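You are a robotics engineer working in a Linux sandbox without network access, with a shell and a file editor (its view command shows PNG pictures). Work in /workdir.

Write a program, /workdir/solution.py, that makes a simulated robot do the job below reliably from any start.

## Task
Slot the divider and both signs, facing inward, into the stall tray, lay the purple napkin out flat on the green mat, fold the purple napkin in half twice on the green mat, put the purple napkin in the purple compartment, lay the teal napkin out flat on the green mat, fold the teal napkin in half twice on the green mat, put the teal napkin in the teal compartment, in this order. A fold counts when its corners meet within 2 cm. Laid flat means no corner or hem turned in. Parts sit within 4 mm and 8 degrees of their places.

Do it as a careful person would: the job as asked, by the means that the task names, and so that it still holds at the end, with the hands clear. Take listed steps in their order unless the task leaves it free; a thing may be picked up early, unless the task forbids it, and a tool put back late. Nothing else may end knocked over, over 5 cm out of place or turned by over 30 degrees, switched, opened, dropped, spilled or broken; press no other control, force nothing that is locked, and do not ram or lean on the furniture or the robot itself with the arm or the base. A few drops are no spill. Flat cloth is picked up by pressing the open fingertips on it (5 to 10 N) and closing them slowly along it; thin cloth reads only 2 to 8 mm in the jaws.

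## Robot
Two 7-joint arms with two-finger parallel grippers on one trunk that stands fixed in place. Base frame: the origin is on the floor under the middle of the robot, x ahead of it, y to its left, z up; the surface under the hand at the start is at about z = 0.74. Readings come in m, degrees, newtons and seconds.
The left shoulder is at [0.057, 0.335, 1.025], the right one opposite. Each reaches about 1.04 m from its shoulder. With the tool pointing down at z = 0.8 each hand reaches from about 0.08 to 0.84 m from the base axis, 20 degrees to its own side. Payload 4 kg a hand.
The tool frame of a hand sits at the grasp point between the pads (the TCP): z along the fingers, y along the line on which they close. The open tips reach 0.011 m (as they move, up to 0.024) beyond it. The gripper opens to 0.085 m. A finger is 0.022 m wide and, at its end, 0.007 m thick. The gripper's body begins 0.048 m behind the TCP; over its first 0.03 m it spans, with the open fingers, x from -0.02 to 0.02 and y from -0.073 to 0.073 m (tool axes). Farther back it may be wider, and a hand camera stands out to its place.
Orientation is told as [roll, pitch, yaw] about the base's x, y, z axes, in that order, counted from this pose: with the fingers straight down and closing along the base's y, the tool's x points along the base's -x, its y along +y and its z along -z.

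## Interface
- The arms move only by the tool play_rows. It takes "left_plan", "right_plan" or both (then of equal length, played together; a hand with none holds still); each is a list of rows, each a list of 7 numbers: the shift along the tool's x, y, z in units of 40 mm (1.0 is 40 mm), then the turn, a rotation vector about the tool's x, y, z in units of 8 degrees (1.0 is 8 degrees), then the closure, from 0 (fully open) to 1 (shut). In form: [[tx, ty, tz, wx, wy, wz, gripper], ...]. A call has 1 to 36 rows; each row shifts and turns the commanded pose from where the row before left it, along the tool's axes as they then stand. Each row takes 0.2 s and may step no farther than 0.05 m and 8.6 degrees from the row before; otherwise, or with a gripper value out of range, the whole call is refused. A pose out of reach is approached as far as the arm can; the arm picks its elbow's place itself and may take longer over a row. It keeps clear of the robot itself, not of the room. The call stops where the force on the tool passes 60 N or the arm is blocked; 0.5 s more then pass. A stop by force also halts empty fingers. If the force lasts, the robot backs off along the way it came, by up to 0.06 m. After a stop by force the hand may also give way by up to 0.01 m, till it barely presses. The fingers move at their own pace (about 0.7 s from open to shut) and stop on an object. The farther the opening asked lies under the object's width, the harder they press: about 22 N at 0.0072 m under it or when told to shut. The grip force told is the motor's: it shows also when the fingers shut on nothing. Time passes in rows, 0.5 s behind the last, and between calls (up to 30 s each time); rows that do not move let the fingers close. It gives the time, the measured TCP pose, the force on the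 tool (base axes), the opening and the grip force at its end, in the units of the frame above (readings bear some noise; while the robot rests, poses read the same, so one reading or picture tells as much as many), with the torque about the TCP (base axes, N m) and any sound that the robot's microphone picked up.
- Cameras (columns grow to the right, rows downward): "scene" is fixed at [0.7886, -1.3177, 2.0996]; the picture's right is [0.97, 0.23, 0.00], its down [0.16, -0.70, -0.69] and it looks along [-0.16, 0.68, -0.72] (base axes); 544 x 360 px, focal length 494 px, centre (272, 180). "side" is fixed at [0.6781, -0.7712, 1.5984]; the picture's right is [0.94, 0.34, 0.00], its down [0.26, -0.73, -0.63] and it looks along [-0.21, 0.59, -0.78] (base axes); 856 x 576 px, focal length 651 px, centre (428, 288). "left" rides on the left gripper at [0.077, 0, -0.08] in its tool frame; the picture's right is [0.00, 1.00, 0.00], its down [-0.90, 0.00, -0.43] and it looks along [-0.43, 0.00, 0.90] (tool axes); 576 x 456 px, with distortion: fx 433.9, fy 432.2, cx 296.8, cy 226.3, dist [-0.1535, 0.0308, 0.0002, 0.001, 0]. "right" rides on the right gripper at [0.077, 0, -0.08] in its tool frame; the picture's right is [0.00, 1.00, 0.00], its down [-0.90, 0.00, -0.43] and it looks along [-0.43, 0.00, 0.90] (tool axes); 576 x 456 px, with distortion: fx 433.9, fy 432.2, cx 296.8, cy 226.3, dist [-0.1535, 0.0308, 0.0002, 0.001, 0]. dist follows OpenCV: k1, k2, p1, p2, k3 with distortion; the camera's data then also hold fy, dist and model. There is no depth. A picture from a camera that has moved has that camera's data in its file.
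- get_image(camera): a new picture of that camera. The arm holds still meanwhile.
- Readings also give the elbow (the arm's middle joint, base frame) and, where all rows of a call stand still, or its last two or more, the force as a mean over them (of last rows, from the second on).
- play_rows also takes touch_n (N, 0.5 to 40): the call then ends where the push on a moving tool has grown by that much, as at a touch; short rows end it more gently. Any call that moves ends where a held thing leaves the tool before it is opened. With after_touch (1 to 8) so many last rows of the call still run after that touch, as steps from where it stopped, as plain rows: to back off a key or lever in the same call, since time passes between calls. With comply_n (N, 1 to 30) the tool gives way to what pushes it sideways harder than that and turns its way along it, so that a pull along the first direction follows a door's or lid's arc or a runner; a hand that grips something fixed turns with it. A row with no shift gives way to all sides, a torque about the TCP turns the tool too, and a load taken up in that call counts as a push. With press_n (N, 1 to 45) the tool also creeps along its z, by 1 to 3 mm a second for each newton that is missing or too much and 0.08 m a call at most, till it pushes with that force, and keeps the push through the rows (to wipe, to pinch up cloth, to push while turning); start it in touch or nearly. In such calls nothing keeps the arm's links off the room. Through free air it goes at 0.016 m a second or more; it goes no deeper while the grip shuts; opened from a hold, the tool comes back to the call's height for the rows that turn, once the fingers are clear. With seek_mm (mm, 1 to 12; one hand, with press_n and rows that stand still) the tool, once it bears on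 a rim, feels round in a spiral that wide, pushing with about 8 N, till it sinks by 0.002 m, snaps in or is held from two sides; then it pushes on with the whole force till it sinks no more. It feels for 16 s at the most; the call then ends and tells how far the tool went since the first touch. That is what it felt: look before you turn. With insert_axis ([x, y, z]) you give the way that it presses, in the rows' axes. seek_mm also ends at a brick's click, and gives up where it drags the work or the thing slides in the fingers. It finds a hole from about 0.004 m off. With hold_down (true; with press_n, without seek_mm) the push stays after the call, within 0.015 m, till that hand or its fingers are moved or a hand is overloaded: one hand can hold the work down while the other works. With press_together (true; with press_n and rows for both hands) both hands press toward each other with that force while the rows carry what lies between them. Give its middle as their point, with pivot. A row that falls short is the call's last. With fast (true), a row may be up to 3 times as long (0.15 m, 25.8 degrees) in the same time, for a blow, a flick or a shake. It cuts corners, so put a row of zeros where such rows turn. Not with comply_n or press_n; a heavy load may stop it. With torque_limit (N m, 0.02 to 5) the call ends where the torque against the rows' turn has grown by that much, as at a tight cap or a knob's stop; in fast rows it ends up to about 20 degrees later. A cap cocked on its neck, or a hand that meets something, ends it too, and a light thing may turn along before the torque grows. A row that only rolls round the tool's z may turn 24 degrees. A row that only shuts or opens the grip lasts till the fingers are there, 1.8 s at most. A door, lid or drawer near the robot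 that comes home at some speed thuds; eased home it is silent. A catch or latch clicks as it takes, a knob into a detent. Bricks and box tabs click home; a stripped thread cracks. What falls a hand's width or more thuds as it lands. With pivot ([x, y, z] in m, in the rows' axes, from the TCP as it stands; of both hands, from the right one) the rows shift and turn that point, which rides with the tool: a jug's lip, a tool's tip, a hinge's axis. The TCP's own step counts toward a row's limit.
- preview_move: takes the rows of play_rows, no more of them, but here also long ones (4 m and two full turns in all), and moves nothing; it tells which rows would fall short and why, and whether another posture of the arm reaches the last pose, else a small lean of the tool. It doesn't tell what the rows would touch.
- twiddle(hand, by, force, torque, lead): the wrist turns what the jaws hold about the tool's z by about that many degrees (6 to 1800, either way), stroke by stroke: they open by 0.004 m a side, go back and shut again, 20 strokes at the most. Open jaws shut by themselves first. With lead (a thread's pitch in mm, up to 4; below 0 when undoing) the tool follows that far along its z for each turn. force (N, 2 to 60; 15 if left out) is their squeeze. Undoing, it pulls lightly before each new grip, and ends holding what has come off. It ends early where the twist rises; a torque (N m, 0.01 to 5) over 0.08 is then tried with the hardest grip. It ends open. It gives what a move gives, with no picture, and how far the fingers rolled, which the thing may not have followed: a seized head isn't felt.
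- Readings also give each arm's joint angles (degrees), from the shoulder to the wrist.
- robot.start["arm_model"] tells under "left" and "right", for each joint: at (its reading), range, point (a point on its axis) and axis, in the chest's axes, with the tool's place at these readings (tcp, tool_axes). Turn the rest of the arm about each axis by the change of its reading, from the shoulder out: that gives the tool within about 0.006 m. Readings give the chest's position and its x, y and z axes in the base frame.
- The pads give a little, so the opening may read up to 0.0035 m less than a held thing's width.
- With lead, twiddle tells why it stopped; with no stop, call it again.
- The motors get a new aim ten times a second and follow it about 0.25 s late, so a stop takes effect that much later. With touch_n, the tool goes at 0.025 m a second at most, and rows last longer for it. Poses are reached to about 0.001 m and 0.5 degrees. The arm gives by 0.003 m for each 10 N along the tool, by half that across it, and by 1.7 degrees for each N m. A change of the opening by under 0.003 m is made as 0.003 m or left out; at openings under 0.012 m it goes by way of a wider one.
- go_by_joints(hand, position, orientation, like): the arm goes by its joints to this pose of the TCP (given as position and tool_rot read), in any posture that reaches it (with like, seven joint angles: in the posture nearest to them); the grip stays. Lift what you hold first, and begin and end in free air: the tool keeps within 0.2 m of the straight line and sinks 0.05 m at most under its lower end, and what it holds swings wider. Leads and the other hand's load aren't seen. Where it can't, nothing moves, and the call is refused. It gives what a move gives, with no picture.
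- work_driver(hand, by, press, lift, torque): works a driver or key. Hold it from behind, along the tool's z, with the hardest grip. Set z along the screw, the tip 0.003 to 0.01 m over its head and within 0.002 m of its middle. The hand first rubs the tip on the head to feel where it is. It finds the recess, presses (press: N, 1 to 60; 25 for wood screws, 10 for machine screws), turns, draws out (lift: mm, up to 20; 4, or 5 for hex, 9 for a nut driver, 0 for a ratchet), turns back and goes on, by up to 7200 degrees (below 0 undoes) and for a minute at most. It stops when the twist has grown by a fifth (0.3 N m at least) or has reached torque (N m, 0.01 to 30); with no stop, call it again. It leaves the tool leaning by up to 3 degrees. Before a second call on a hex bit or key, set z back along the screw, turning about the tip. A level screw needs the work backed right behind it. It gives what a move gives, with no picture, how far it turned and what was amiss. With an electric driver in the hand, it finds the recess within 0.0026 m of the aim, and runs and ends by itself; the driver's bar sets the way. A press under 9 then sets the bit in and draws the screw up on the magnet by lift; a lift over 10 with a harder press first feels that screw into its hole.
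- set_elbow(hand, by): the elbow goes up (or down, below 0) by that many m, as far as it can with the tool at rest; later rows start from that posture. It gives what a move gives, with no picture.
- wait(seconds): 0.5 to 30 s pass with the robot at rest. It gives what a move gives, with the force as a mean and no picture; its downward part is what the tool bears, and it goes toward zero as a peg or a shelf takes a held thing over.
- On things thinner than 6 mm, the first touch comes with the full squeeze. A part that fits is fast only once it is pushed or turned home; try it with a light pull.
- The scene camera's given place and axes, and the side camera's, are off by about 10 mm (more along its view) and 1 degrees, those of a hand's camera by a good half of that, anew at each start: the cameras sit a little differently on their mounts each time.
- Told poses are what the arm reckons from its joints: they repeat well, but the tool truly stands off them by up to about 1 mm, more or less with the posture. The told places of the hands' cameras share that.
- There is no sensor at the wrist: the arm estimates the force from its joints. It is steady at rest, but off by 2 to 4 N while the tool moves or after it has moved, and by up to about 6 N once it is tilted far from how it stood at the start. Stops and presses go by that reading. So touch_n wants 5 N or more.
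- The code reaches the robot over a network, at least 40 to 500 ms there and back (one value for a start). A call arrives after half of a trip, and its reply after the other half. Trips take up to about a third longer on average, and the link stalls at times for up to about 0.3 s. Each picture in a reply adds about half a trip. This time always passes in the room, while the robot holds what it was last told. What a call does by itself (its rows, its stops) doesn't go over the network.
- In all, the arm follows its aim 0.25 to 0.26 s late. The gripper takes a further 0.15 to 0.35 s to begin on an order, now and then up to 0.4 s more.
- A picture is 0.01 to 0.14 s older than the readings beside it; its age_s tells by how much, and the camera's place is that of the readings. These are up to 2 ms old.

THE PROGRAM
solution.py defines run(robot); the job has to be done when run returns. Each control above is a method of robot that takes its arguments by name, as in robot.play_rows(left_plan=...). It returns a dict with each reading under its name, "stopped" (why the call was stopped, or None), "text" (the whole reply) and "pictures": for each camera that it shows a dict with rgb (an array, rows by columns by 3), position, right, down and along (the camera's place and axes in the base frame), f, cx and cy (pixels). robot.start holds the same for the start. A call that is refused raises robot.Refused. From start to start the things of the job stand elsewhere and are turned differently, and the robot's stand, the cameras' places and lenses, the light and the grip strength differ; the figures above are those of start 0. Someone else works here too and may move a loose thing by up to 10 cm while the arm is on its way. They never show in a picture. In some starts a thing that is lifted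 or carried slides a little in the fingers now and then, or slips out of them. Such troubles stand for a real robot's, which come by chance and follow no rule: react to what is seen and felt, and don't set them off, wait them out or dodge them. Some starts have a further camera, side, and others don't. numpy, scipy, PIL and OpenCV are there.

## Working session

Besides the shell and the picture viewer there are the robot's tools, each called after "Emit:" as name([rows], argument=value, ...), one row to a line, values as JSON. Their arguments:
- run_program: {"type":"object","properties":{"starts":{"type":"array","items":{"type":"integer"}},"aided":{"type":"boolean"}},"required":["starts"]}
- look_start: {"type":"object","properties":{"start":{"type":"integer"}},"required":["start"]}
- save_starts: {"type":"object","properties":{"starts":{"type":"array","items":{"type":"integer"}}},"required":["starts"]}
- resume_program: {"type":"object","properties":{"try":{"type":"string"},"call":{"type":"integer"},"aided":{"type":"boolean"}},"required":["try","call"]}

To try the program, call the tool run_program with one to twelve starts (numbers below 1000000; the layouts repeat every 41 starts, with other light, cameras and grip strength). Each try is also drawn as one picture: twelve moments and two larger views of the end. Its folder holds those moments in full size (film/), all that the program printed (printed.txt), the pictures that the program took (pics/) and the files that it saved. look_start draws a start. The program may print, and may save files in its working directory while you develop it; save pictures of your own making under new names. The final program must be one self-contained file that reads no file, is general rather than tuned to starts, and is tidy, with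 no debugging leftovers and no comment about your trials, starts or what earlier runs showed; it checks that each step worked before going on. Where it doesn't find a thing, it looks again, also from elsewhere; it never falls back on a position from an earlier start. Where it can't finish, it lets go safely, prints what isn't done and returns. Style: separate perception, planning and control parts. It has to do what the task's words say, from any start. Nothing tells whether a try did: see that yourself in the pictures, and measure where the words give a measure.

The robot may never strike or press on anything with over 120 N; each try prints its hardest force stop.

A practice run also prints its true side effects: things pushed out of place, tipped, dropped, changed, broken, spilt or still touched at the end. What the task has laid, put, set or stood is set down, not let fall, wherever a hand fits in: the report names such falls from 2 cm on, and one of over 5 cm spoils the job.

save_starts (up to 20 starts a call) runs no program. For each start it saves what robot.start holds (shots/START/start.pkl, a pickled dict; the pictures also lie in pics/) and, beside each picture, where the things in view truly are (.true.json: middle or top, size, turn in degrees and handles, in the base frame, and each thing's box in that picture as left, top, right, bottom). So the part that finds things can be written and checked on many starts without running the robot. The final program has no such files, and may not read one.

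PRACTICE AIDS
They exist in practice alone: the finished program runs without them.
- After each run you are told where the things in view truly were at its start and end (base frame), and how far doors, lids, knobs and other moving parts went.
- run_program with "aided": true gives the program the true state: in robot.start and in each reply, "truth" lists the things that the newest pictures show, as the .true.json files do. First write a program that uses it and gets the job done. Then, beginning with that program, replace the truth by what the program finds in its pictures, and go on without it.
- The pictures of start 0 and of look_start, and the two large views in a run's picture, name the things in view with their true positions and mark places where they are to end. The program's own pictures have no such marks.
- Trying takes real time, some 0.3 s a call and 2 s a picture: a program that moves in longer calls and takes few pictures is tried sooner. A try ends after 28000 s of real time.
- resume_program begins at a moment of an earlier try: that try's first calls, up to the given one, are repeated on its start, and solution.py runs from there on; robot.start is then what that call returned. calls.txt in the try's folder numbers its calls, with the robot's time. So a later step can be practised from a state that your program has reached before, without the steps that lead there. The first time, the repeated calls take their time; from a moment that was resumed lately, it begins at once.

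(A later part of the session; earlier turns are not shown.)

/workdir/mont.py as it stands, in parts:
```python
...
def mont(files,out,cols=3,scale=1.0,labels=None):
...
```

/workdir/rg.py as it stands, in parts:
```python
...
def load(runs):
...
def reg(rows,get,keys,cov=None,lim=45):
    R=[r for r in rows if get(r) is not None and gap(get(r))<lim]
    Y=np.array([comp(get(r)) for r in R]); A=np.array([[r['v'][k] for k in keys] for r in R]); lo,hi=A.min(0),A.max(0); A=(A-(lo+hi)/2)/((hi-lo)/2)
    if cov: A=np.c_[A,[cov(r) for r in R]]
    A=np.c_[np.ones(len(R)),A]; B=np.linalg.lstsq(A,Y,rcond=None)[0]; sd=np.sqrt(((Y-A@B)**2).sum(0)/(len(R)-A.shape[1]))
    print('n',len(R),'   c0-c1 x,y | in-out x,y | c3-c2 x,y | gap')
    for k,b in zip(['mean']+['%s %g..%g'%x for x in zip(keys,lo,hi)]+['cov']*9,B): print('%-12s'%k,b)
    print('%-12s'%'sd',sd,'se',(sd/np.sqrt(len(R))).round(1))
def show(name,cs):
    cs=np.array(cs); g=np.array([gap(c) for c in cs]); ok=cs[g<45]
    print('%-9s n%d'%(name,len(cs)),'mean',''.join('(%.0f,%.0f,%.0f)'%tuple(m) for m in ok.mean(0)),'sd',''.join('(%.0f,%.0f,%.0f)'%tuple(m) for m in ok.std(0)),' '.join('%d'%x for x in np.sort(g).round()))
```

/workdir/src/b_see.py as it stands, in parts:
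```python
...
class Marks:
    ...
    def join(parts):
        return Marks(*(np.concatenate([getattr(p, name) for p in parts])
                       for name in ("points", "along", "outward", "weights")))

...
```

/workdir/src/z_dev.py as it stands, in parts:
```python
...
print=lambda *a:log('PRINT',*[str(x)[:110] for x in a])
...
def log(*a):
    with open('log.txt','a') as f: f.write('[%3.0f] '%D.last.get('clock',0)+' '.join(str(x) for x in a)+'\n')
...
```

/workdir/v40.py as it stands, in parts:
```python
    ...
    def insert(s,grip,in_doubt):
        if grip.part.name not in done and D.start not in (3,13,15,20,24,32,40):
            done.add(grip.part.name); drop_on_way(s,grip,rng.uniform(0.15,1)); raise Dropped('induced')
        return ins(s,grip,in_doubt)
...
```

```bash
cd /workdir && sed -n 330,648p src/b_see.py
```

```text
    return tray if support >= 12 else None


def brown_mask(view):
    green, blue, _ = view.tints()
    return (green < -0.08) & (blue < -0.02) & (blue - green > -0.03)


def find_block(picture, around, span):
    view = TopView(picture, around, span, 0.003, BLOCK_TOP)
    block, score = view.best_match([(brown_mask(view), 0.0, BLOCK_SIZE)], np.arange(-45, 46, 3), rim=0.015)
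    return block if score > 0.5 else None


def block_marks(picture, block):
    """The block's outline against the table: its foot on the sides that face the camera, else its top."""
    marks = Marks.outline(BLOCK_SIZE, BLOCK_TOP, LESS_GREEN * 2.5, margin=0.004, spacing=0.003)
    facing = np.sum((block.to_own(picture.place) - marks.points) * marks.outward, axis=1) > 0
    marks.points[facing, 2] = TABLE
    return marks


def fit_block(picture, guess):
    block, support = fit_place(picture, partial(block_marks, picture), guess, (0.007, 0.004, 0.002))
    return block if support >= 15 else None


# ---- The divider and the signs -------------------------------------------------------

FLOWER_HEIGHT = 0.045


def sign_offset(picture, place, foot):
    """How far along and above this foot point a sign stands, by the flower on its -x face; None if none shows."""
    y, z = np.meshgrid(np.arange(-0.03, 0.03, 0.0005), np.arange(-0.025, 0.035, 0.0005))
    face = np.stack([np.full_like(y, -0.001), y, z + FLOWER_HEIGHT], axis=-1) + foot
    log, seen = picture.read(picture.project(place.to_base(face)))
    flower = seen & (cv2.GaussianBlur(log @ MORE_PURPLE, (0, 0), 1.5) > 0.2)
    if not 400 < flower.sum() < 2000:
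        return None
    return np.array([y[flower].mean(), z[flower].mean()])


def divider_rise(picture, tray):
    """How high the divider's ends stand over their places, by how much purple felt it hides from the teal side."""
    x, top, rises = DIVIDER.seat[0] - DIVIDER.size[0] / 2, DIVIDER.seat[2] + DIVIDER.size[2], []
    for side in (-1, 1):
        marks = Marks.line([x, side * 0.02, top], [x, side * 0.065, top], Z, -MORE_PURPLE, 0.003)
        edge = sight(picture, marks, tray.to_base, 0.05, 0.3)
        if len(edge.scale) < 5:
            return None
        rises.append(-np.median(edge.misfit(tray.to_base) / edge.scale))
    beside = TopView(picture, tray.shifted(x + 0.025), (0.01, 0.1), 0.002, TRAY_FLOOR)
    return np.array(rises) if np.median(beside.tints()[0]) > DYED_TINT["teal"] else None


def end_offset(picture, part, place, side):
    """How far along y from this place a part stands on the mat, by where its end on that side shows."""
    eye = place.to_own(picture.place)
    corner = max(part.outline + part.middle + TABLE * Z, key=lambda c: side * (c - eye)[1] / (eye - c)[2])
    marks = Marks.line(corner - 0.0003 * X, corner + 0.0003 * X, side * Y, -GREENER, 0.0002)
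    edge = sight(picture, marks, place.to_base, 0.015, 0.12, smear=1)
    return -side * float(np.median(edge.misfit(place.to_base) / edge.scale)) if len(edge.scale) else 0.0


def is_seated(picture, part, tray):
    offset = divider_rise(picture, tray) if part is DIVIDER else sign_offset(picture, tray, part.seat)
    return offset is not None and np.abs(offset).max() < 0.006


# ---- A part that has fallen ----------------------------------------------------------

LAID_FLAT = np.array([-Z, Y, X])


@dataclass(frozen=True)
class Board:
    """A part's middle and axes, however it has come to lie."""
    middle: np.ndarray
    axes: np.ndarray


class Change:
    """What speaks for a pale thing having come into a line of sight, from two pictures taken at the same place.

    Where the earlier picture is hidden, the block's top is taken to have been bare.
    """

    def __init__(self, before, after, around, block):
        old, self.view = (TopView(picture, around, (0.6, 0.7), 0.001, BLOCK_TOP) for picture in (before, after))
        self.eye, compared = after.place, old.seen & self.view.seen
        gain = cv2.GaussianBlur(self.view.log - old.log, (0, 0), 1.0)
        gain -= np.median(gain[compared], axis=0)
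        on_block = np.all(np.abs(block.to_own(old.points)[..., :2]) < np.array(BLOCK_SIZE) / 2 - 0.002, axis=-1)
        bare = on_block & self.view.seen & ~compared
        if (on_block & compared).any():
            gain[bare] = self.view.log[bare] - np.median(self.view.log[on_block & compared] - gain[on_block & compared], axis=0)
        gain = np.maximum(gain.max(axis=2), gain @ BLUER - 0.05).astype(np.float32)
        paler = np.clip(2.5 * gain / np.maximum(cv2.dilate(gain, disc(3)), 0.17) - 1, 0, 1)
        green, blue, _ = self.view.tints()
        dyed = (green > 0.1) | (blue > 0.1) | brown_mask(self.view)
        dyed = cv2.morphologyEx(dyed.astype(np.uint8), cv2.MORPH_OPEN, disc(4)) > 0
        evidence = np.where(dyed, -1.0 * self.view.seen, (1.5 * paler - 0.5) * (compared | bare))
        self.evidence = cv2.GaussianBlur(evidence.astype(np.float32), (0, 0), 1.5)

    def support(self, middles, axes, skin):
        """For boards at these places: the evidence summed over each one's silhouette, in parts of its face's area."""
        points, areas = (own @ axes.transpose(0, 2, 1) for own in skin)
        rays = middles[:, None] - self.eye + points
        stretch = (BLOCK_TOP - self.eye[2]) / rays[..., 2:]
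        cells = (self.view.place.to_own(self.eye + rays * stretch)[..., :2] - [self.view.xs[0], self.view.ys[0]]) / self.view.cell
        evidence = cv2.remap(self.evidence, cells[..., ::-1].astype(np.float32), None, cv2.INTER_LINEAR)
        covered = np.abs(np.einsum("ijk,ijk->ij", rays, areas) / rays[..., 2]) * stretch[..., 0] ** 2
        return np.sum(evidence * covered, axis=1)


def find_fallen(changes, part, count=600):
    """The board whose silhouettes best match what has changed, by a search that narrows step by step; None if none does."""
    rng, skin = np.random.default_rng(0), part.skin()

    def rate(middles, turns):
        axes = turns.as_matrix()
        sunk = np.maximum(TABLE - middles[:, 2] - (axes[:, 2] @ part.outline.T).min(axis=1), 0)
        return np.mean([change.support(middles, axes, skin) for change in changes], axis=0) - 30 * sunk

    heat = cv2.GaussianBlur(sum(np.maximum(change.evidence, 0) ** 2 for change in changes), (0, 0), 12).ravel() ** 3.0 + 1e-9
    middles = changes[0].view.points.reshape(-1, 3)[rng.choice(len(heat), count, p=heat / heat.sum())]
    middles[:, 2] += rng.uniform(-0.015, 0.03, count)
    flat = Rotation.from_rotvec(rng.normal(0, 0.5, (count, 3))) * Rotation.from_euler(
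        "yz", np.c_[np.full(count, np.pi / 2), rng.uniform(0, 2 * np.pi, count)])
    upright = Rotation.from_rotvec(rng.normal(0, 0.1, (count, 3)))
    turns = Rotation.concatenate([flat[::2], upright[::2]])
    scores = rate(middles, turns)
    for step, size in enumerate(np.geomspace(1, 0.03, 200)):
        scale = size * rng.uniform(0, 1, (count, 2)) ** 2
        new_middles = middles + rng.normal(0, 0.02, (count, 3)) * scale[:, :1]
        new_turns = Rotation.from_rotvec(rng.normal(0, 0.6, (count, 3)) * scale[:, 1:]) * turns
        pooled = np.r_[scores, rate(new_middles, new_turns)]
        keep = np.arange(count) + count * (pooled[count:] > scores)
        if step % 20 == 19:
            keep = np.resize(keep[np.argsort(-pooled[keep])[:count // 2]], count)
        middles, turns, scores = np.r_[middles, new_middles][keep], Rotation.concatenate([turns, new_turns])[keep], pooled[keep]
    best = np.argmax(scores)
    return Board(middles[best] - part.size[0] / 2 * Z, turns[best].as_matrix()) if scores[best] > 0.018 else None


def flat_marks(part):
    """The outline of a part that lies on the mat with its upper edge toward +x."""
    corners, lines = part.outline @ LAID_FLAT + (TABLE + part.size[0] / 2) * Z, []
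    for start, end in zip(corners, np.roll(corners, -1, axis=0)):
        along = unit(end - start)
        lines.append(Marks.line(start + 0.003 * along, end - 0.003 * along, np.cross(Z, along), REDDER, 0.002))
    return Marks.join(lines)


def part_on_mat(picture, part, mat):
    """The place of a part that lies flat on the mat, and whether a print shows on it; None if it is not there."""
    view = TopView(picture, mat, MAT_SIZE, 0.002)
    red = view.log @ REDDER
    pale = red > np.median(red[view.seen]) + 0.45
    steps = [(pale, (low + high - part.size[2]) / 2, (high - low, 2 * y))
             for (y, low), (_, high) in zip(part.flank[::2], part.flank[1::2])]
    rough, score = view.best_match(steps, range(0, 360, 4), rim=0.008)
    place, support = fit_place(picture, lambda _: flat_marks(part), rough, (0.006, 0.003, 0.002), 0.3)
    face = place.to_base(part.face_points(0.002) @ LAID_FLAT + TABLE * Z)
    printed = np.mean(picture.read(picture.project(face)[None])[0] @ MORE_PURPLE > 0.15) > 0.02
    return (place, printed) if score > 0.5 and support >= 20 else None


# ---- The napkins ---------------------------------------------------------------------

OPEN_CORNER = (Y - X) / np.sqrt(2)
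BORDER_INSET = 0.018
CORNER_COVER = 0.44
DYED_TINT = {"purple": 0.16, "teal": 0.33}
CLOTH_WEIGHTS = {"purple": MORE_PURPLE + 0.3 * BRIGHTER, "teal": BLUER + 0.5 * BRIGHTER}


def cloth_mask(view, colour, tray):
    """Where this napkin lies outside the tray, its print included."""
    green, blue, _ = view.tints()
    if colour == "purple":
        mask = (blue > 0.08) & (green < 0.05)
    else:
        mask = (green > 0.12) & (blue + 0.3 * green > MAT_TINT[1] + 0.3 * MAT_TINT[0] + 0.075)
    in_tray = np.all(np.abs(tray.to_own(view.points)[..., :2]) < np.array(TRAY_SIZE) / 2 + 0.01, axis=-1)
    return mask & ~in_tray & view.seen


def find_napkin(picture, colour, tray, around, span):
    view = TopView(picture, around, span, 0.004)
    napkin, score = view.best_match([(cloth_mask(view, colour, tray), 0.0, (NAPKIN, NAPKIN))], np.arange(-44, 45, 2), 0.015)
    return napkin if score > 0.5 else None


def hem_marks(colour):
    return Marks.outline((NAPKIN, NAPKIN), TABLE, CLOTH_WEIGHTS[colour], spacing=0.005)


def fit_napkin(picture, guess, colour):
    napkin, support = fit_place(picture, lambda _: hem_marks(colour), guess, (0.008, 0.005, 0.004), 0.2)
    return napkin if support >= 15 else None


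def lies_flat(picture, colour, napkin):
    """Whether the hems show along the outline of the whole square."""
    return share_seen(picture, hem_marks(colour), napkin, 0.008) > 0.8


def midline_point(picture, colour, napkin, y):
    """The point halfway between the two hems, at this y of a flat napkin."""
    middle = 0.0
    for side in (-1, 1):
        marks = Marks.line([side * NAPKIN / 2, y - 0.03, TABLE], [side * NAPKIN / 2, y + 0.015, TABLE], side * X,
                           CLOTH_WEIGHTS[colour], 0.003)
        hem = sight(picture, marks, napkin.to_base, 0.007, 0.2)
        if len(hem.scale) >= 5:
            middle -= side * np.median(hem.misfit(napkin.to_base) / hem.scale) / 2
    return napkin.at(middle, y)


def disc(radius):
    return (np.hypot(*np.mgrid[-radius:radius + 1, -radius:radius + 1]) < radius + 0.3).astype(np.uint8)


def largest_patch(mask):
    _, labels, stats, _ = cv2.connectedComponentsWithStats(mask.astype(np.uint8), connectivity=4)
    return labels == 1 + np.argmax(np.r_[stats[1:, cv2.CC_STAT_AREA], 0])


class Packet:
    """The outline of a folded napkin, measured in the frame of `place`."""

    def __init__(self, view, mask):
        mask = cv2.morphologyEx(mask.astype(np.uint8), cv2.MORPH_OPEN, np.ones((5, 5), np.uint8))
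        outlines, _ = cv2.findContours(mask, cv2.RETR_EXTERNAL, cv2.CHAIN_APPROX_NONE)
        if not outlines:
            raise Trouble("the napkin is not to be seen")
        self.mask = cv2.drawContours(np.zeros_like(mask), [max(outlines, key=cv2.contourArea)], 0, 1, -1) > 0
        self.view, self.place = view, view.place
        self.area = self.mask.sum() * view.cell ** 2
        self.whole = bool(view.seen[cv2.dilate(self.mask.astype(np.uint8), np.ones((5, 5), np.uint8)) > 0].all())
        self.middle = view.points[self.mask].mean(axis=0)

    @property
    def extent(self):
        return np.ptp(np.percentile(self.place.to_own(self.view.points[self.mask])[:, :2], (2, 98), axis=0), axis=0) / 0.96

    def span_x(self, y, half=0.012):
        """Near and far end of the cloth along the line at this y."""
        return self._span(self.mask.T, self.view.ys, self.view.xs, y, half)

    def span_y(self, x, half=0.012):
        return self._span(self.mask, self.view.xs, self.view.ys, x, half)

    def corners(self):
        """The loose corners that show: the top layer's, by its printed border, and those that stick out below it."""
        mask, grid = self.mask.astype(np.uint8), self.place.to_own(self.view.points)
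        outward = grid @ OPEN_CORNER

        def tip(region):
            return grid[region][np.argsort(outward[region])[-3:]].mean(axis=0)

        corners = [tip(self.mask)]
        bright = self.view.log @ BRIGHTER
        border = cv2.morphologyEx(bright.astype(np.float32), cv2.MORPH_BLACKHAT, np.ones((7, 7), np.uint8)) > 0.1
        inner = largest_patch(cv2.erode(mask, disc(3)) & ~cv2.dilate(border.astype(np.uint8), disc(1)))
        if inner.any() and (corners[0] - tip(inner)) @ OPEN_CORNER > 0.01:
            corners.append(tip(inner) + BORDER_INSET * OPEN_CORNER)

        cover = cv2.filter2D(cv2.GaussianBlur(mask.astype(np.float32), (0, 0), 1.0), -1, disc(6) / disc(6).sum())
        rim = self.mask & (cv2.erode(mask, disc(1)) == 0) & (outward > outward[self.mask].max() - 0.02)
        cover[~rim] = 1.0
        corners += list(grid[(cover < CORNER_COVER) & (cover == cv2.erode(cover, disc(3)))])
        return np.array(corners)

    def corner_spread(self):
        corners = self.corners()
        return float(np.linalg.norm(corners[:, None] - corners, axis=2).max())

    def _span(self, mask, lines, steps, at, half):
        rows = mask[(np.abs(lines - at) <= half) & mask.any(axis=1)]
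        if not len(rows):
            raise Trouble("the napkin is not where its outline should be")
        return (float(np.median(steps[rows.argmax(axis=1)])) - self.view.cell / 2,
                float(np.median(steps[::-1][rows[:, ::-1].argmax(axis=1)])) + self.view.cell / 2)


def packet_on_mat(picture, colour, tray, around):
    """A folded napkin, in a frame at its middle whose y runs along its long hems."""
    def outline(place):
        view = TopView(picture, place, (0.36, 0.44), 0.001, TABLE + 0.001)
        return Packet(view, cloth_mask(view, colour, tray))

    packet = outline(around)
    packet = outline(Place(*packet.middle[:2], around.yaw))
    base = 0.32 * np.ptp(packet.span_y(0.0))
    slope = (packet.span_x(-base)[0] - packet.span_x(base)[0]) / (2 * base)
    return outline(Place(*packet.middle[:2], around.yaw + np.degrees(np.arctan(slope))))


def packet_unmoved(picture, colour, tray, packet):
    view = TopView(picture, packet.place, (0.36, 0.44), 0.001, TABLE + 0.001)
    before = packet.mask & view.seen
    return np.sum(cloth_mask(view, colour, tray) & before) >= 0.8 * before.sum()


def packet_in_tray(picture, colour, tray):
    """A folded napkin on felt of its own hue, from which it differs by being paler."""
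    view = TopView(picture, tray.shifted(COMPARTMENT_X[colour]), (0.184, 0.184), 0.001, TRAY_FLOOR + 0.002)
    green, blue, bright = view.tints()
    tint = blue if colour == "purple" else green
    dyed = cv2.erode((view.seen & (tint > DYED_TINT[colour])).astype(np.uint8), np.ones((5, 5), np.uint8)) > 0
    if dyed.sum() < 0.3 * dyed.size:
        raise Trouble(f"the {colour} compartment is not to be seen")
    paleness = bright - 3 * tint
    level = np.mean(np.percentile(paleness[dyed], (12, 75)))
    pale = cv2.morphologyEx((dyed & (paleness > level)).astype(np.uint8), cv2.MORPH_OPEN, np.ones((2, 2), np.uint8))
    return Packet(view, cv2.morphologyEx(pale, cv2.MORPH_CLOSE, disc(4)))
```

```bash
cd /workdir && ls runs/043_start18*/film runs/043_start18*/*.png | tail -22; ls runs/043_start18*/ | grep -v "^[0-9]"; ls runs | tail -3
```

```text
runs/043_start18/103_le_look_at_napkin.png
runs/043_start18/105_le_undisturbed.png
runs/043_start18/111_le_look_at_napkin.png
runs/043_start18/113_le_pinch_middle_line.png
runs/043_start18/115_ri_pinch_middle_line.png
runs/043_start18/117_le_undisturbed.png
runs/043_start18/118_ri_undisturbed.png
runs/043_start18/film.png

runs/043_start18/film:
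00_0s.png
01_15s.png
02_35s.png
03_51s.png
04_65s.png
05_85s.png
06_113s.png
07_135s.png
08_167s.png
09_195s.png
10_233s.png
11_277s.png
calls.txt
film
film.png
log.txt
pics
printed.txt
solution.py
043_start6
043_start7
043_start8
```

View /workdir/runs/043_start18/film/11_277s.png

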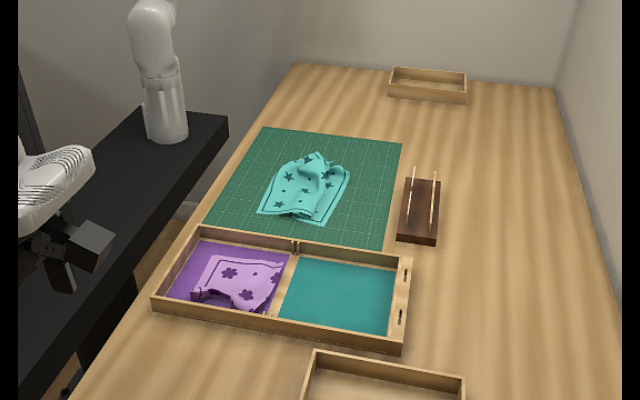

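```bash
cd /workdir && python cl.py 043 | sed 's/^.*si=[0-9]* //' | cut -c1-210; echo; python cl.py 041 | cut -c1-200; grep -h "pinch \[0.*,"  runs/0[34]*/log.txt | sed 's/.*pinch//' | tr -d '[],' | tr ' ' '\n' | grep . | sort | uniq -c
```

```text
s7t w1.9,1.7 F1 1 | w1.9 G9[9] | w1.9 G12[9]
s18p w2.0,2.4 F1 7 | w2.4 G7[9] | w2.0 G9[9]
s5p w1.6,1.6 F1 3 | w2.4 G14[2] | w2.0 G14[3]
s2t w1.6,1.6 F1 2 | w2.0 G12[9] | w2.0 G19[11]
s5t w1.6,1.6 F1 2 | w2.4 G5[6] | w2.0 G8[4]
s37p w1.9,1.9 F1 1 | w1.9 G11[10] | w1.9 G19[19] >60 G16[5]
s4p w1.5,1.5 F1 3 | w1.9 G11[14] | w1.5 G36[40](-8,-11,6)(-6,-11,5)(-2,10,5)(17,14,6) !TROUBLE the purple napkin's corners do not meet
s3t w1.5,1.5 F1 1 | w2.0 G10[12] | w2.0 G9[10]
s15p w1.6,1.6 F1 4 | w2.0 G6[5] | w2.0 G13[15] >60 G13[5]
s2p w2.0,1.6 F1 4 | w2.0 G8[3] | w2.0 G17[19] >60 G16[9]
s13t w1.6,2.0 F1 7 | w2.0 G14[13] | w2.0 G23[10](1,-1,7)(-9,-4,5)(-3,2,6)(12,3,6)
s15t w2.0,2.0 F1 2 | w2.0 G11[12] | w1.6 G46[42](-13,-20,9)(-6,-14,5)(6,16,5)(13,17,6) >60 G34[33](-11,-12,5)(4,-9,5)(6,16,5)(0,4,6) >60 G20[11]
s37t w1.9,1.9 F1 1 | w1.9 G11[9] | w1.6 G12[11]
s8t w1.4,1.4 F1 2 | w2.5 G9[9] | w2.2 G17[12] >60 G17[7]
s4t w1.9,1.9 F1 1 | w1.9 G12[2] | w1.5 G14[16] >60 G20[1]
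s7p w1.7,1.9 F1 3 | w1.9 G12[11] | w1.7 G12[14] >60 G27[8](-4,-5,30)(4,0,5)(-5,4,12)(6,1,9)
s13p w1.6,1.6 F1 3 | w2.0 G15[15] | w2.0 G11[11] >60 G19[3]
s6p w3.7,2.3 F1 4 | w2.3 G17[16] | w2.1 G23[15](-10,-8,7)(10,1,5)(0,3,6)(0,2,6) >59 G12[6]
s1p w2.0,2.0 F1 1 | w2.0 G11[12] | w2.0 G8[10]
s18t w2.0,1.6 |
s1t w2.0,2.5 F1 1 | w2.0 G9[8] | w2.5 G8[9]
s8p w1.4,1.4 F1 3 | w2.5 G11[12] | w2.2 G18[18] >60 G22[5](2,2,24)(-7,-6,6)(-2,3,13)(6,1,20)
s3p w1.5,1.5 F1 5 | w2.0 G8[9] | w2.0 G9[13] >60 G24[3](0,0,29)(-4,0,5)(0,3,18)(2,-1,18)
s6t w2.1,2.1 F1 1 | w2.1 G15[9] | w2.1 G20[12] >60 G14[9]

 s14p w2.2,2.2 F1 5 | w2.5 G9[5] | w2.2 G7[3]
 s14t w2.2,2.2 F1 3 | w2.2 G6[7] | w2.2 G8[7]
 s16p w1.9,1.7 F1 4 | w1.9 G14[16] >60 G12[10] | w1.9 G15[16] >60 G12[5]
 s16t w1.9,1.9 F1 5 | w1.9 G9[12] | w1.9 G15[13] >60 G13[4]
 s17p w1.5,2.1 F1 4 | w2.1 G4[5] | w2.1 G4[6]
 s17t w2.1,2.1 F1 4 | w2.1 G12[12] | w1.5 G21[21](-5,-10,6)(2,1,5)(-4,2,6)(6,7,6) >60 G11[11]
 s19p w1.9,1.9 F1 4 | w2.3 G9[10] | w1.9 G20[20] >60 G20[3]
 s19t w1.9,1.9 F1 5 | w1.9 G7[4] | w1.9 G18[13] >57 G9[19] >60 !stop 280 stopped in row 1 (right hand): the held thing left  G8[0]
 s20p w2.0,3.6 F1 1 | w2.0 G20[21] >60 G10[6] | w2.0 G18[17] >38 G17[16] >36 G14[11]
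 s20t w1.5,1.5 F1 5 | w2.4 G19[20] >60 G10[10] | w2.0 G24[25](-10,-14,5)(6,0,5)(0,7,8)(3,5,8) >51 G22[23](-11,-10,7)(8,1,5)(2,7,6)(1,1,8) >50 G14[15]
 s21p w1.6,1.6 F1 2 | w2.3 G19[21] >60 G12[11] | w2.0 G15[18] !stop 200 stopped in row 3 (right hand): the held thing left  >53 G14[10]
 s21t w3.2,4.0 F1 2 | w2.3 G17[11] | w2.0 G29[28](-11,-11,6)(6,2,5)(-5,1,5)(11,6,6) >60 G10[9]
 s22p w1.7,2.0 F1 1 | w2.5 G18[14] >60 G10[6] | w2.0 G12[16] >60 G10[9]
 s22t w2.0,1.7 F1 3 | w2.0 G7[7] | w2.0 G28[27](-12,-16,5)(6,0,5)(2,7,6)(3,7,6) >47 G20[19] >49 G12[7]
 s23p w1.5,1.5 F1 1 | w1.9 G13[12] | w1.5 G19[12] >60 G13[9]
 s23t w1.5,1.5 F1 3 | w1.9 G9[10] | w1.9 G21[22](-6,-9,7)(6,4,5)(3,9,6)(-3,-4,6) >60 G11[9]
 s24p w1.5,2.9 F1 1 | w2.1 G19[19] >60 G11[7] | w2.1 G24[17](-5,-4,6)(13,-7,5)(-8,2,9)(0,8,6) >60 G25[8](-5,2,8)(11,-12,5)(-6,4,9)(0,4,6)
 s24t w1.5,2.9 F1 1 | w2.1 G14[13] | w2.1 G19[15] >60 G15[5]
 s25p w1.6,2.3 F1 4 | w2.3 G15[9] | w2.0 G25[19](-8,-13,6)(6,6,5)(0,4,5)(0,2,6) >51 G16[21] >60 G5[9]
 s25t w2.0,2.0 F1 6 | w2.0 G7[6] | w2.0 G8[6]
 s26p w1.5,1.9 F1 4 | w1.9 G5[6] | w1.9 G14[15] >60 G19[14]
 s26t w1.5,1.5 F1 3 | w2.2 G14[7] | w1.9 G23[13](-8,-8,6)(10,5,5)(-1,2,5)(0,2,6) >52 G17[20] >60 G16[5]
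 s39p w1.5,1.5 F1 1 | w2.1 G10[10] | w2.1 G20[16] !stop 199 stopped in row 10 (right hand): the held thing left >46 G12[12]
 s39t w2.1,1.5 F1 2 | w2.1 G21[20](-4,-6,1)(-3,-1,0)(-3,1,1)(11,7,1) >60 G6[7] | w2.1 G27[28](-1,-17,5)(1,1,6)(-2,9,9)(2,6,7) >55 G20[12]
     27 0.0014
     69 0.0015
    126 0.0016
     31 0.0017
     55 0.0019
     93 0.002
     22 0.0021
      6 0.0022
      2 0.0023
      8 0.0024
      2 0.0025
      1 0.0027
      5 0.0028
      4 0.0029
      1 0.0031
      4 0.0032
      2 0.0036
      1 0.0037
      2 0.004
      1 0.0047
```

```bash
cd /workdir && cat v42.py; python cl.py 042 | sed 's/^.* \(s[0-9]*[pt] \)/\1/' | cut -c1-230
```

```text
def variant(robot):
    global fold_path,stow_path,middle_pinches,crease_pinch,corner_pinch
    cloth_only(); lenient()
    design(dict(fy=(-10,10),fr=(-10,10),fp=(-5,5),fl=(36,48),sy=(-8,8),sr=(-10,10),sp=(-7,7),sl=(15,32),sd=(36,46),jg=(8,13),jd=(0,8)),1)
    fp,sp,mp,cp,kp=fold_path,stow_path,middle_pinches,crease_pinch,corner_pinch
    fold_path=lambda pinch,over,way,yaw,lean: fp(pinch,over,way,yaw,lean) if lean<30 else bend(fp(pinch,over,way,yaw,V['fl']),V['fy'],V['fr'],1)
    stow_path=lambda *a: bend(sp(*a),V['sy'],V['sr'],V['sl']/25)
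    middle_pinches=lambda p:(mp(p)[0],turned(mp(p)[1],V['fp']))
    def crease_pinch(p):
        global STOW_DEPTH
        STOW_DEPTH=V['sd']/1000; return turned(cp(p),V['sp'])
    def gather(s,look,floor,neat,room=np.inf):
        if floor==TABLE: return
        j=kp(s.packet,floor,room)
        if j is None: return
        j=replace(j,gap=V['jg']/1000,start=j.start.moved(s.packet.place.axes@OPEN_CORNER*(4-V['jd'])/1000))
        s.arms.travel({'right':j.start.moved(0.05*Z)}); s.arms.pinch({'right':j}); s.arms.leave_cloth(['right']); look()
        c=s.packet.corners()[0]-0.009*OPEN_CORNER
        p=Pose.tips_at(s.packet.place.at(*c[:2],floor),j.start.yaw,j.start.lean,0.0)
        s.arms.travel({'right':p.moved(0.05*Z)}); s.arms.press_on_table({'right':p},5); s.arms.shift(['right'],0.05*Z); s.arms.stay(['right'],opening=0.03); look()
    Folder._gather_corners=gather
s2p w2.0,2.0 F1 2 | w2.0 G40[23](-19,-10,6)(18,0,0)(2,5,0)(-2,3,0) | w2.0 G42[27](-18,-14,7)(20,4,5)(0,5,5)(-1,5,6) >60 G29[40](-5,-8,5)(19,8,5)(-8,2,5)(-6,-2,6) G32[38](-8,-7,5)(20,7,5)(-6,0,5)(-5,0,6)
s4p w1.9,1.5 F1 1 | w1.9 G14[17] | w1.9 !REACH 87 ['_lay_down', 'put_away'] .9, -74.6] right_elbow: [
s37t w1.9,1.6 F1 5 | w1.9 G28[25](-13,-5,0)(14,0,0)(8,6,1)(-10,0,0) | w1.9 G33[34](-10,-9,5)(16,9,5)(2,5,5)(-8,-5,5) >60 G23[22](-8,-6,7)(12,4,5)(-2,2,6)(-1,-1,6) G25[23](-10,-7,5)(12,5,5)(-1,3,6)(0,-1,6)
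s13t w2.0,1.6 F1 5 | w2.0 G20[19] | w2.0 G42[18](-7,-4,19)(19,-15,5)(-11,11,14)(-1,9,16)
s15p w1.6,1.6 F1 6 | w2.0 G12[8] | w2.0 G17[11] >60 G14[3] G15[1]
s37p w1.6,1.9 F1 1 | w1.9 G17[14] | w1.9 G16[12] >36 G16[9] G13[8]
s3t w2.0,2.0 F1 2 | w2.0 G11[9] | w2.0 G17[4]
s1p w2.0,2.0 F1 4 | w2.0 G14[13] | w2.0 G20[15] >60 G12[15] G15[15]
s5t w2.0,1.6 F1 4 | w2.4 G16[17] | w2.0 G18[11]
s15t w1.6,1.6 F1 4 | w2.4 G34[30](10,4,1)(-18,-13,0)(-3,2,0)(11,5,1) | w2.0 G29[17](7,1,7)(-15,-6,5)(-4,3,6)(12,2,6) !stop 176 stopped in row 6 (right hand): the held thing left  >60 G21[5](1,-2,12)(-9,1,5)(-3,2,14)(11,0,5) G22[18
s7p w1.7,1.9 F1 1 | w1.9 G20[12] | w1.9 G15[17] >60 G19[8] G15[14]
s8t w1.4,3.6 F1 4 | w2.5 G19[20] | w2.5 G21[13](-3,-9,6)(-2,-2,5)(-3,4,6)(8,8,6) >35 G12[8] G9[7]
s6t w2.1,1.6 F1 5 | w2.1 G25[11](-11,-4,1)(13,1,0)(2,0,0)(-5,2,0) | w2.1 G19[18] !stop 177 stopped in row 6 (right hand): the held thing left  >60 G14[18] G16[16]
s2t w1.6,1.6 F1 3 | w2.0 G44[10](-16,-6,1)(26,4,1)(-1,1,0)(-9,0,0) | w2.0 G38[16](-13,-9,6)(21,6,6)(-3,3,5)(-3,0,6) >60 G29[34](-9,-4,5)(18,5,8)(-7,0,9)(-2,0,9) G33[35](-12,-5,7)(19,5,8)(-6,0,11)(-1,-1,10)
s7t w1.9,1.9 F1 2 | w1.9 G4[5] | w1.9 G20[21] >60 G12[10] G10[10]
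s6p w2.1,2.1 F1 1 | w2.3 G9[4] | w2.1 G9[8] >35 G11[3] G11[5]
s3p w1.5,1.5 F1 1 | w2.0 G15[10] | w2.0 G18[11]
s18p w1.6,1.6 F1 2 | w2.0 G30[32](-12,-8,0)(7,2,0)(11,10,1)(-7,-4,0) | w2.4 G20[21] >60 G25[10](-14,-1,21)(7,0,6)(2,2,13)(5,-1,19) G22[11](-15,-4,6)(7,0,6)(3,3,14)(5,1,15)
s8p w1.4,2.2 F1 3 | w2.5 G28[28](-10,-8,0)(3,0,0)(10,10,0)(-4,-1,0) | w2.2 G24[24](-7,-6,5)(3,0,5)(8,11,5)(-3,-6,5)
s5p w1.6,1.6 F1 2 | w2.0 G33[33](-13,-11,0)(12,7,0)(11,11,1)(-9,-6,0) | w2.0 G45[43](-17,-19,6)(15,13,5)(11,13,6)(-9,-7,5) >60 G26[15](-8,-7,10)(13,6,5)(1,5,16)(-6,-5,6) G27[17](-8,-7,13)(13,7,5)(3,6,9)(-8,-6,8)
s1t w1.7,2.0 F1 6 | w2.5 G12[11] | w2.0 G14[15] >56 G12[10] G13[12]
s13p w1.6,1.6 F1 4 | w2.3 G11[13] | w2.0 G19[13] >60 G11[4] G11[5]
s18t w1.6,2.0 F1 1 | w2.0 G14[9] | w1.6 G14[13] >60 G13[6] G9[3]
```

```bash
cd /workdir && ls runs/043_start7/*look_in_tray.png runs/043_start3/*look_in_tray.png runs/043_start8/*look_in_tray.png runs/043_start4/*look_in_tray.png runs/043_start13/*look_in_tray.png; cat mont.py
```

```text
runs/043_start13/088_ri_look_in_tray.png
runs/043_start13/096_ri_look_in_tray.png
runs/043_start13/167_ri_look_in_tray.png
runs/043_start3/088_ri_look_in_tray.png
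runs/043_start3/096_ri_look_in_tray.png
runs/043_start3/165_ri_look_in_tray.png
runs/043_start4/089_ri_look_in_tray.png
runs/043_start4/169_ri_look_in_tray.png
runs/043_start4/177_ri_look_in_tray.png
runs/043_start7/088_ri_look_in_tray.png
runs/043_start7/096_ri_look_in_tray.png
runs/043_start7/165_ri_look_in_tray.png
runs/043_start8/088_ri_look_in_tray.png
runs/043_start8/096_ri_look_in_tray.png
runs/043_start8/165_ri_look_in_tray.png
runs/043_start8/173_ri_look_in_tray.png
import sys,cv2,numpy as np
def mont(files,out,cols=3,scale=1.0,labels=None):
    ims=[cv2.imread(f) if isinstance(f,str) else f for f in files]
    h=max(i.shape[0] for i in ims); w=max(i.shape[1] for i in ims)
    h=int(h*scale); w=int(w*scale)
    rows=(len(ims)+cols-1)//cols
    M=np.zeros((rows*h,cols*w,3),np.uint8)
    for k,i in enumerate(ims):
        s=min(h/i.shape[0],w/i.shape[1])
        j=cv2.resize(i,(int(i.shape[1]*s),int(i.shape[0]*s)),interpolation=cv2.INTER_AREA if s<1 else cv2.INTER_CUBIC)
        lab=labels[k] if labels else (files[k][-28:] if isinstance(files[k],str) else str(k))
        cv2.putText(j,lab,(3,14),0,0.45,(0,0,0),3);cv2.putText(j,lab,(3,14),0,0.45,(0,255,255),1)
        r,c=divmod(k,cols); M[r*h:r*h+j.shape[0],c*w:c*w+j.shape[1]]=j
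    cv2.imwrite(out,M)
if __name__=='__main__':
    mont(sys.argv[4:],sys.argv[1],int(sys.argv[2]),float(sys.argv[3]))
```

```bash
cd /workdir && cat > /tmp/m.py <<'E'
import cv2,sys
sys.path.insert(0,'/workdir')
from mont import mont
R='runs/043_start%s_ri_look_in_tray.png'
fs=['7/088','7/096','3/088','3/096','8/088','8/096','4/089','13/167']
mont([cv2.imread(R%f)[20:380,120:480] for f in fs],'pics/m44.png',4,0.85,fs)
E
python /tmp/m.py
```

```text
(no output)
```

View /workdir/pics/m44.png

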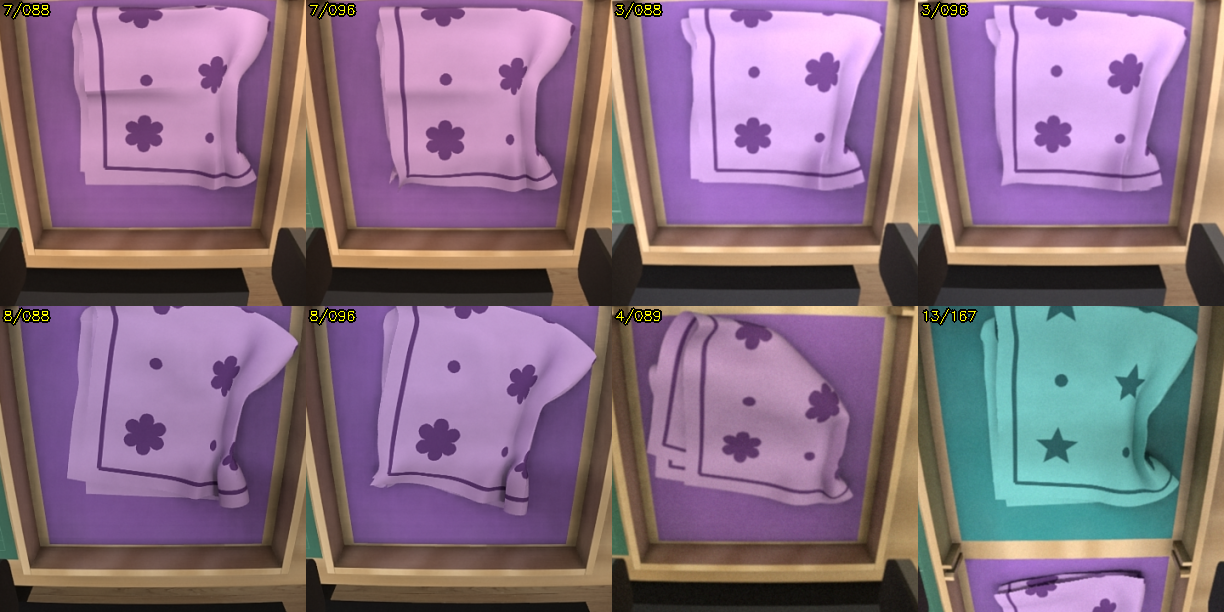

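```bash
cd /workdir && cat > jg.py <<'E'
import glob,re,sys,numpy as np
def K(l): return np.array([[int(v) for v in m.split(',')] for m in re.findall(r'\(([-\d,]+)\)',l)])
def gap(k,n=3): return np.linalg.norm(k[:,None,:n]-k[None,:,:n],axis=2).max()
rows=[]
for run in sys.argv[1:]:
  for r in sorted(glob.glob(f'runs/{run}_*')):
    seq=[];nud=[]
    for l in open(r+'/log.txt'):
        if 'LOOK tray' in l and 'GAP' in l: seq.append((K(l),l.split()[-1]))
        elif 'nudge' in l and seq: nud.append(l.split('nudge')[1].split())
        elif 'PUT_AWAY' in l:
            if len(seq)>1: rows.append((r[5:8]+' '+r[14:]+l.split('PUT_AWAY')[1][1],' '.join(re.findall(r'j\w=\S+',l)),nud[0],seq))
            seq=[];nud=[]
for n,v,nd,seq in sorted(rows,key=lambda r:(r[1],gap(r[3][0][0],2))):
    print(n,v,*nd,' -> '.join('%.0f/%.0f[%s] z%s'%(gap(k,2),gap(k),s,','.join(str(z-5) for z in k[:,2])) for k,s in seq))
E
python jg.py 041 042 043
```

```text
043 3p  60 z6.4 9/9[13] z2,0,2,2 -> 6/24[3] z24,0,13,13
041 22p  60 z5.3 11/11[16] z5,0,3,1 -> 9/10[9] z7,2,7,3
043 13p  60 z5.2 11/11[11] z1,0,0,1 -> 17/18[3] z7,0,0,6
043 7p  60 z6.0 11/11[14] z2,0,1,1 -> 12/27[8] z25,0,7,4
043 15p  60 z6.4 13/13[15] z2,0,1,1 -> 8/13[5] z11,0,11,0
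043 4t  60 z5.5 13/13[16] z1,0,0,1 -> 13/20[1] z16,1,6,3
041 21p  53 z5.2 13/14[18] z0,0,6,2 -> 10/13[10] z0,0,9,0
041 16p  60 z5.2 13/14[16] z0,0,6,1 -> 10/12[5] z5,0,6,3
041 26p  60 z5.0 13/13[15] z2,0,1,1 -> 16/19[14] z12,0,10,8
041 16t  60 z5.2 14/14[13] z2,0,1,1 -> 11/13[4] z10,0,1,3
043 8t  60 z5.4 16/16[12] z2,1,0,1 -> 11/17[7] z14,0,0,8
043 2p  60 z6.1 17/17[19] z2,0,1,1 -> 15/15[9] z0,1,0,3
041 19t  57 z6.1 17/17[13] z1,0,0,1 -> 8/8[19] z0,0,5,3 -> 6/8[0] z3,3,8,7
043 8p  60 z6.0 17/17[18] z2,0,0,1 -> 15/22[5] z19,1,8,15
041 24t  60 z5.0 18/18[15] z1,0,0,1 -> 11/14[5] z7,1,10,11
041 20p  38 z6.5 18/18[17] z0,0,3,1 -> 16/16[16] z0,0,3,3 -> 13/14[11] z3,0,2,5
041 23p  60 z6.6 19/19[12] z1,0,1,1 -> 12/12[9] z1,0,1,3
041 39p  46 z7.9 19/19[16] z1,0,1,1 -> 11/11[12] z0,0,0,1
043 37p  60 z6.3 19/19[19] z2,0,1,1 -> 9/17[5] z16,0,7,7
043 6t  60 z4.7 20/20[12] z2,1,0,1 -> 12/15[9] z13,0,6,8
041 19p  60 z5.2 20/20[20] z1,0,1,1 -> 11/19[3] z17,0,6,5
041 23t  60 z5.8 20/20[22] z2,0,1,1 -> 9/10[9] z4,0,7,4
041 17t  60 z5.5 20/20[21] z1,0,1,1 -> 9/11[11] z6,0,7,2
043 6p  59 z6.3 22/22[15] z2,0,1,1 -> 11/11[6] z3,0,0,0
041 26t  52 z6.6 22/22[13] z1,0,0,1 -> 16/16[20] z1,2,0,2 -> 11/15[5] z7,3,0,11
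041 24p  60 z6.0 23/23[17] z1,0,4,1 -> 23/24[8] z3,0,4,1
041 20t  51 z6.4 23/23[25] z0,0,3,3 -> 22/22[23] z2,0,1,3 -> 13/13[15] z5,0,8,7
041 25p  51 z8.1 24/24[19] z1,0,0,1 -> 15/15[21] z2,0,0,0 -> 4/4[9] z2,0,1,1
041 39t  55 z6.1 26/26[28] z0,1,4,2 -> 20/20[12] z0,1,2,4
041 22t  47 z6.5 27/27[27] z0,0,1,1 -> 19/19[19] z4,0,1,0 -> 11/11[7] z2,0,7,5
041 21t  60 z5.6 28/28[28] z1,0,0,1 -> 9/10[9] z5,0,4,3
043 15t  60 z7.1 45/45[42] z4,0,0,1 -> 33/33[33] z0,0,0,1 -> 19/19[11] z0,0,5,5
042 13p jg=13 jd=0 60 z5.4 18/18[13] z2,0,1,1 -> 10/10[4] z6,0,5,5 -> 10/11[5] z2,0,0,2
042 1p jg=13 jd=0 60 z6.6 19/19[15] z2,0,1,1 -> 11/11[15] z1,0,0,1 -> 15/15[15] z0,0,0,1
042 6t jg=13 jd=0 60 z4.8 19/19[18] z1,0,0,1 -> 13/14[18] z4,0,6,1 -> 15/15[16] z1,0,4,0
042 2t jg=13 jd=0 60 z4.3 37/37[16] z1,1,0,1 -> 28/29[34] z0,3,4,4 -> 33/33[35] z2,3,6,5
042 6p jg=13 jd=8 35 z8.0 9/9[8] z2,0,0,1 -> 10/10[3] z8,0,0,1 -> 10/10[5] z4,0,0,1
042 1t jg=13 jd=8 56 z5.8 13/13[15] z2,0,1,1 -> 9/11[10] z2,0,8,6 -> 12/12[12] z4,0,4,3
042 15p jg=13 jd=8 60 z7.3 16/16[11] z1,0,1,1 -> 13/14[3] z5,0,8,8 -> 14/14[1] z2,0,2,3
042 18p jg=13 jd=8 60 z5.9 20/20[21] z1,0,1,1 -> 21/26[10] z16,1,8,14 -> 22/22[11] z1,1,9,10
042 8t jg=13 jd=8 35 z6.8 20/20[13] z1,0,1,1 -> 8/12[8] z10,0,1,1 -> 9/9[7] z3,0,1,1
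042 18t jg=8 jd=0 60 z5.2 13/13[13] z2,0,1,1 -> 5/13[6] z3,0,12,3 -> 8/8[3] z2,0,2,1
042 7p jg=8 jd=0 60 z6.5 15/15[17] z2,0,1,1 -> 15/19[8] z16,0,13,10 -> 13/14[14] z9,0,4,7
042 37p jg=8 jd=0 36 z8.1 16/16[12] z1,0,1,1 -> 9/16[9] z15,0,9,3 -> 9/13[8] z12,0,4,2
042 7t jg=8 jd=0 60 z5.4 20/20[21] z0,0,1,1 -> 11/12[10] z1,1,6,8 -> 9/10[10] z1,1,4,5
042 2p jg=8 jd=0 60 z5.6 42/42[27] z2,0,0,1 -> 29/29[40] z0,0,0,1 -> 31/31[38] z0,0,0,1
042 15t jg=8 jd=8 60 z7.3 28/28[17] z2,0,1,1 -> 20/20[5] z7,0,9,0 -> 21/21[18] z2,0,1,0
042 37t jg=8 jd=8 60 z6.6 32/32[34] z0,0,0,0 -> 22/22[22] z2,0,1,1 -> 25/25[23] z0,0,1,1
042 5p jg=8 jd=8 60 z6.5 45/45[43] z1,0,1,0 -> 25/25[15] z5,0,11,1 -> 25/26[17] z8,0,4,3
```

```bash
cd /workdir && cat rg.py; python - <<'E'
from rg import *
R=load('043')
print(len(R), R[0].keys() if hasattr(R[0],'keys') else R[0])
E
```

```text
import glob,re,sys,numpy as np
np.set_printoptions(suppress=True,precision=1,linewidth=200)
def load(runs):
  rows=[]
  for n in runs:
    for r in sorted(glob.glob(f'runs/{n}_*')):
      cur=None
      for l in open(r+'/log.txt'):
        l=re.sub(r'^\[ *\d+\] +','',l)
        if l.startswith('FOLD_ONCE'): cur={'mat':[],'tray':[],'snap':[],'seen':[],'n':r[5:8]+'s'+r[14:]+l[10],'v':{k:float(v) for k,v in (x.split('=') for x in l.split()[2:])},'w':[],'note':''}; rows.append(cur)
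        elif l.startswith(('LOOK','snap')) and cur is not None:
            c=np.array([[int(v) for v in x.split(',')] for x in re.findall(r'\(([-\d,]+)\)',l)],float)
            if len(c)==4: cur[l.split()[1] if l[0]=='L' else 'snap'].append(c); cur['seen'].append(l.split()[-1])
        elif l.startswith('pinch') and cur: cur['w'].append(float(re.findall(r'[\d.]+',l)[0])*1000)
        elif l.startswith('PUT_AWAY'): last=cur; cur=None
        elif l.startswith(('PRINT','TROUBLE','REACH')): rows[-1]['note']+=l[:70].strip()
  return rows
def gap(c,k=3): return np.linalg.norm(c[:,None,:k]-c[None,:,:k],axis=2).max()
f=lambda c:''.join('(%d,%d,%d)'%tuple(p) for p in c)
def comp(c): return np.r_[(c[0]-c[1])[:2],((c[2]+c[3]-c[0]-c[1])/2)[:2],(c[3]-c[2])[:2],gap(c)]
def reg(rows,get,keys,cov=None,lim=45):
    R=[r for r in rows if get(r) is not None and gap(get(r))<lim]
    Y=np.array([comp(get(r)) for r in R]); A=np.array([[r['v'][k] for k in keys] for r in R]); lo,hi=A.min(0),A.max(0); A=(A-(lo+hi)/2)/((hi-lo)/2)
    if cov: A=np.c_[A,[cov(r) for r in R]]
    A=np.c_[np.ones(len(R)),A]; B=np.linalg.lstsq(A,Y,rcond=None)[0]; sd=np.sqrt(((Y-A@B)**2).sum(0)/(len(R)-A.shape[1]))
    print('n',len(R),'   c0-c1 x,y | in-out x,y | c3-c2 x,y | gap')
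    for k,b in zip(['mean']+['%s %g..%g'%x for x in zip(keys,lo,hi)]+['cov']*9,B): print('%-12s'%k,b)
    print('%-12s'%'sd',sd,'se',(sd/np.sqrt(len(R))).round(1))
def show(name,cs):
    cs=np.array(cs); g=np.array([gap(c) for c in cs]); ok=cs[g<45]
    print('%-9s n%d'%(name,len(cs)),'mean',''.join('(%.0f,%.0f,%.0f)'%tuple(m) for m in ok.mean(0)),'sd',''.join('(%.0f,%.0f,%.0f)'%tuple(m) for m in ok.std(0)),' '.join('%d'%x for x in np.sort(g).round()))Traceback (most recent call last):
  File "<stdin>", line 3, in <module>
IndexError: list index out of range
```

```bash
cd /workdir && python - <<'E'
from rg import *
R=load(['043'])
ks='fy fr fp sy sr sp sl sd si'.split()
reg(R,lambda r:r['tray'][0] if r['tray'] else None,ks,lim=30)
reg(R,lambda r:r['mat'][0] if r['mat'] else None,ks[:3],lim=30)
show('mat',[r['mat'][0] for r in R if r['mat']]); show('tray',[r['tray'][0] for r in R if r['tray'] and gap(r['tray'][0])<30])
E
```

```text
n 21    c0-c1 x,y | in-out x,y | c3-c2 x,y | gap
mean         [ 0.1 -0.5  2.3  4.6  6.5 -1.  13. ]
fy -5..0     [-1.8 -0.5  0.6  1.5 -2.4 -1.5 -0. ]
fr 3..10     [-2.2  1.3 -0.9 -0.   0.7  1.8  0.6]
fp 0..1.2    [ 1.   0.3  1.1 -0.2  0.7  0.3  2. ]
sy -12..-4   [-1.9 -1.4 -0.6 -0.1 -0.3  1.1  1.2]
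sr 0..10     [-0.3 -0.4 -0.1  0.9 -1.5 -0.7 -0.2]
sp 0..5      [ 1.   0.2  0.2  0.4 -1.1 -1.6  0.6]
sl 12..25    [-1.5 -1.2  0.3  0.5  0.4  0.5  0.8]
sd 34..40    [-0.6  0.   0.1  0.5 -2.7 -2.5  0.4]
si 58..66    [1.8 1.  2.1 1.3 1.7 1.3 2.5]
sd           [7.8 4.3 2.8 2.3 4.  3.5 4.8] se [1.7 0.9 0.6 0.5 0.9 0.8 1. ]
n 23    c0-c1 x,y | in-out x,y | c3-c2 x,y | gap
mean         [-2.2 -0.7  1.1  3.5  2.1 -0.9 10.2]
fy -5..0     [-1.6 -1.5  0.4  1.1 -1.8 -1.7  0.8]
fr 3..10     [-2.5 -0.7 -1.4 -1.   0.2  1.1  0.3]
fp 0..1.2    [2.1 0.7 0.8 0.3 0.4 0.2 0.9]
sd           [5.4 2.9 2.7 2.3 3.8 3.9 2.8] se [1.1 0.6 0.6 0.5 0.8 0.8 0.6]
mat       n23 mean (-2,-2,2)(1,-1,0)(-1,2,1)(2,1,1) sd (3,2,0)(4,2,0)(2,3,0)(2,2,0) 4 6 7 8 8 8 8 8 10 10 10 10 11 11 11 11 12 12 13 14 14 14 16
tray      n21 mean (-1,-2,7)(-1,-2,5)(-2,3,6)(5,2,6) sd (3,3,0)(5,2,0)(3,3,1)(3,2,0) 7 7 8 8 8 9 11 11 11 12 13 13 14 16 17 17 18 19 20 22 22
```

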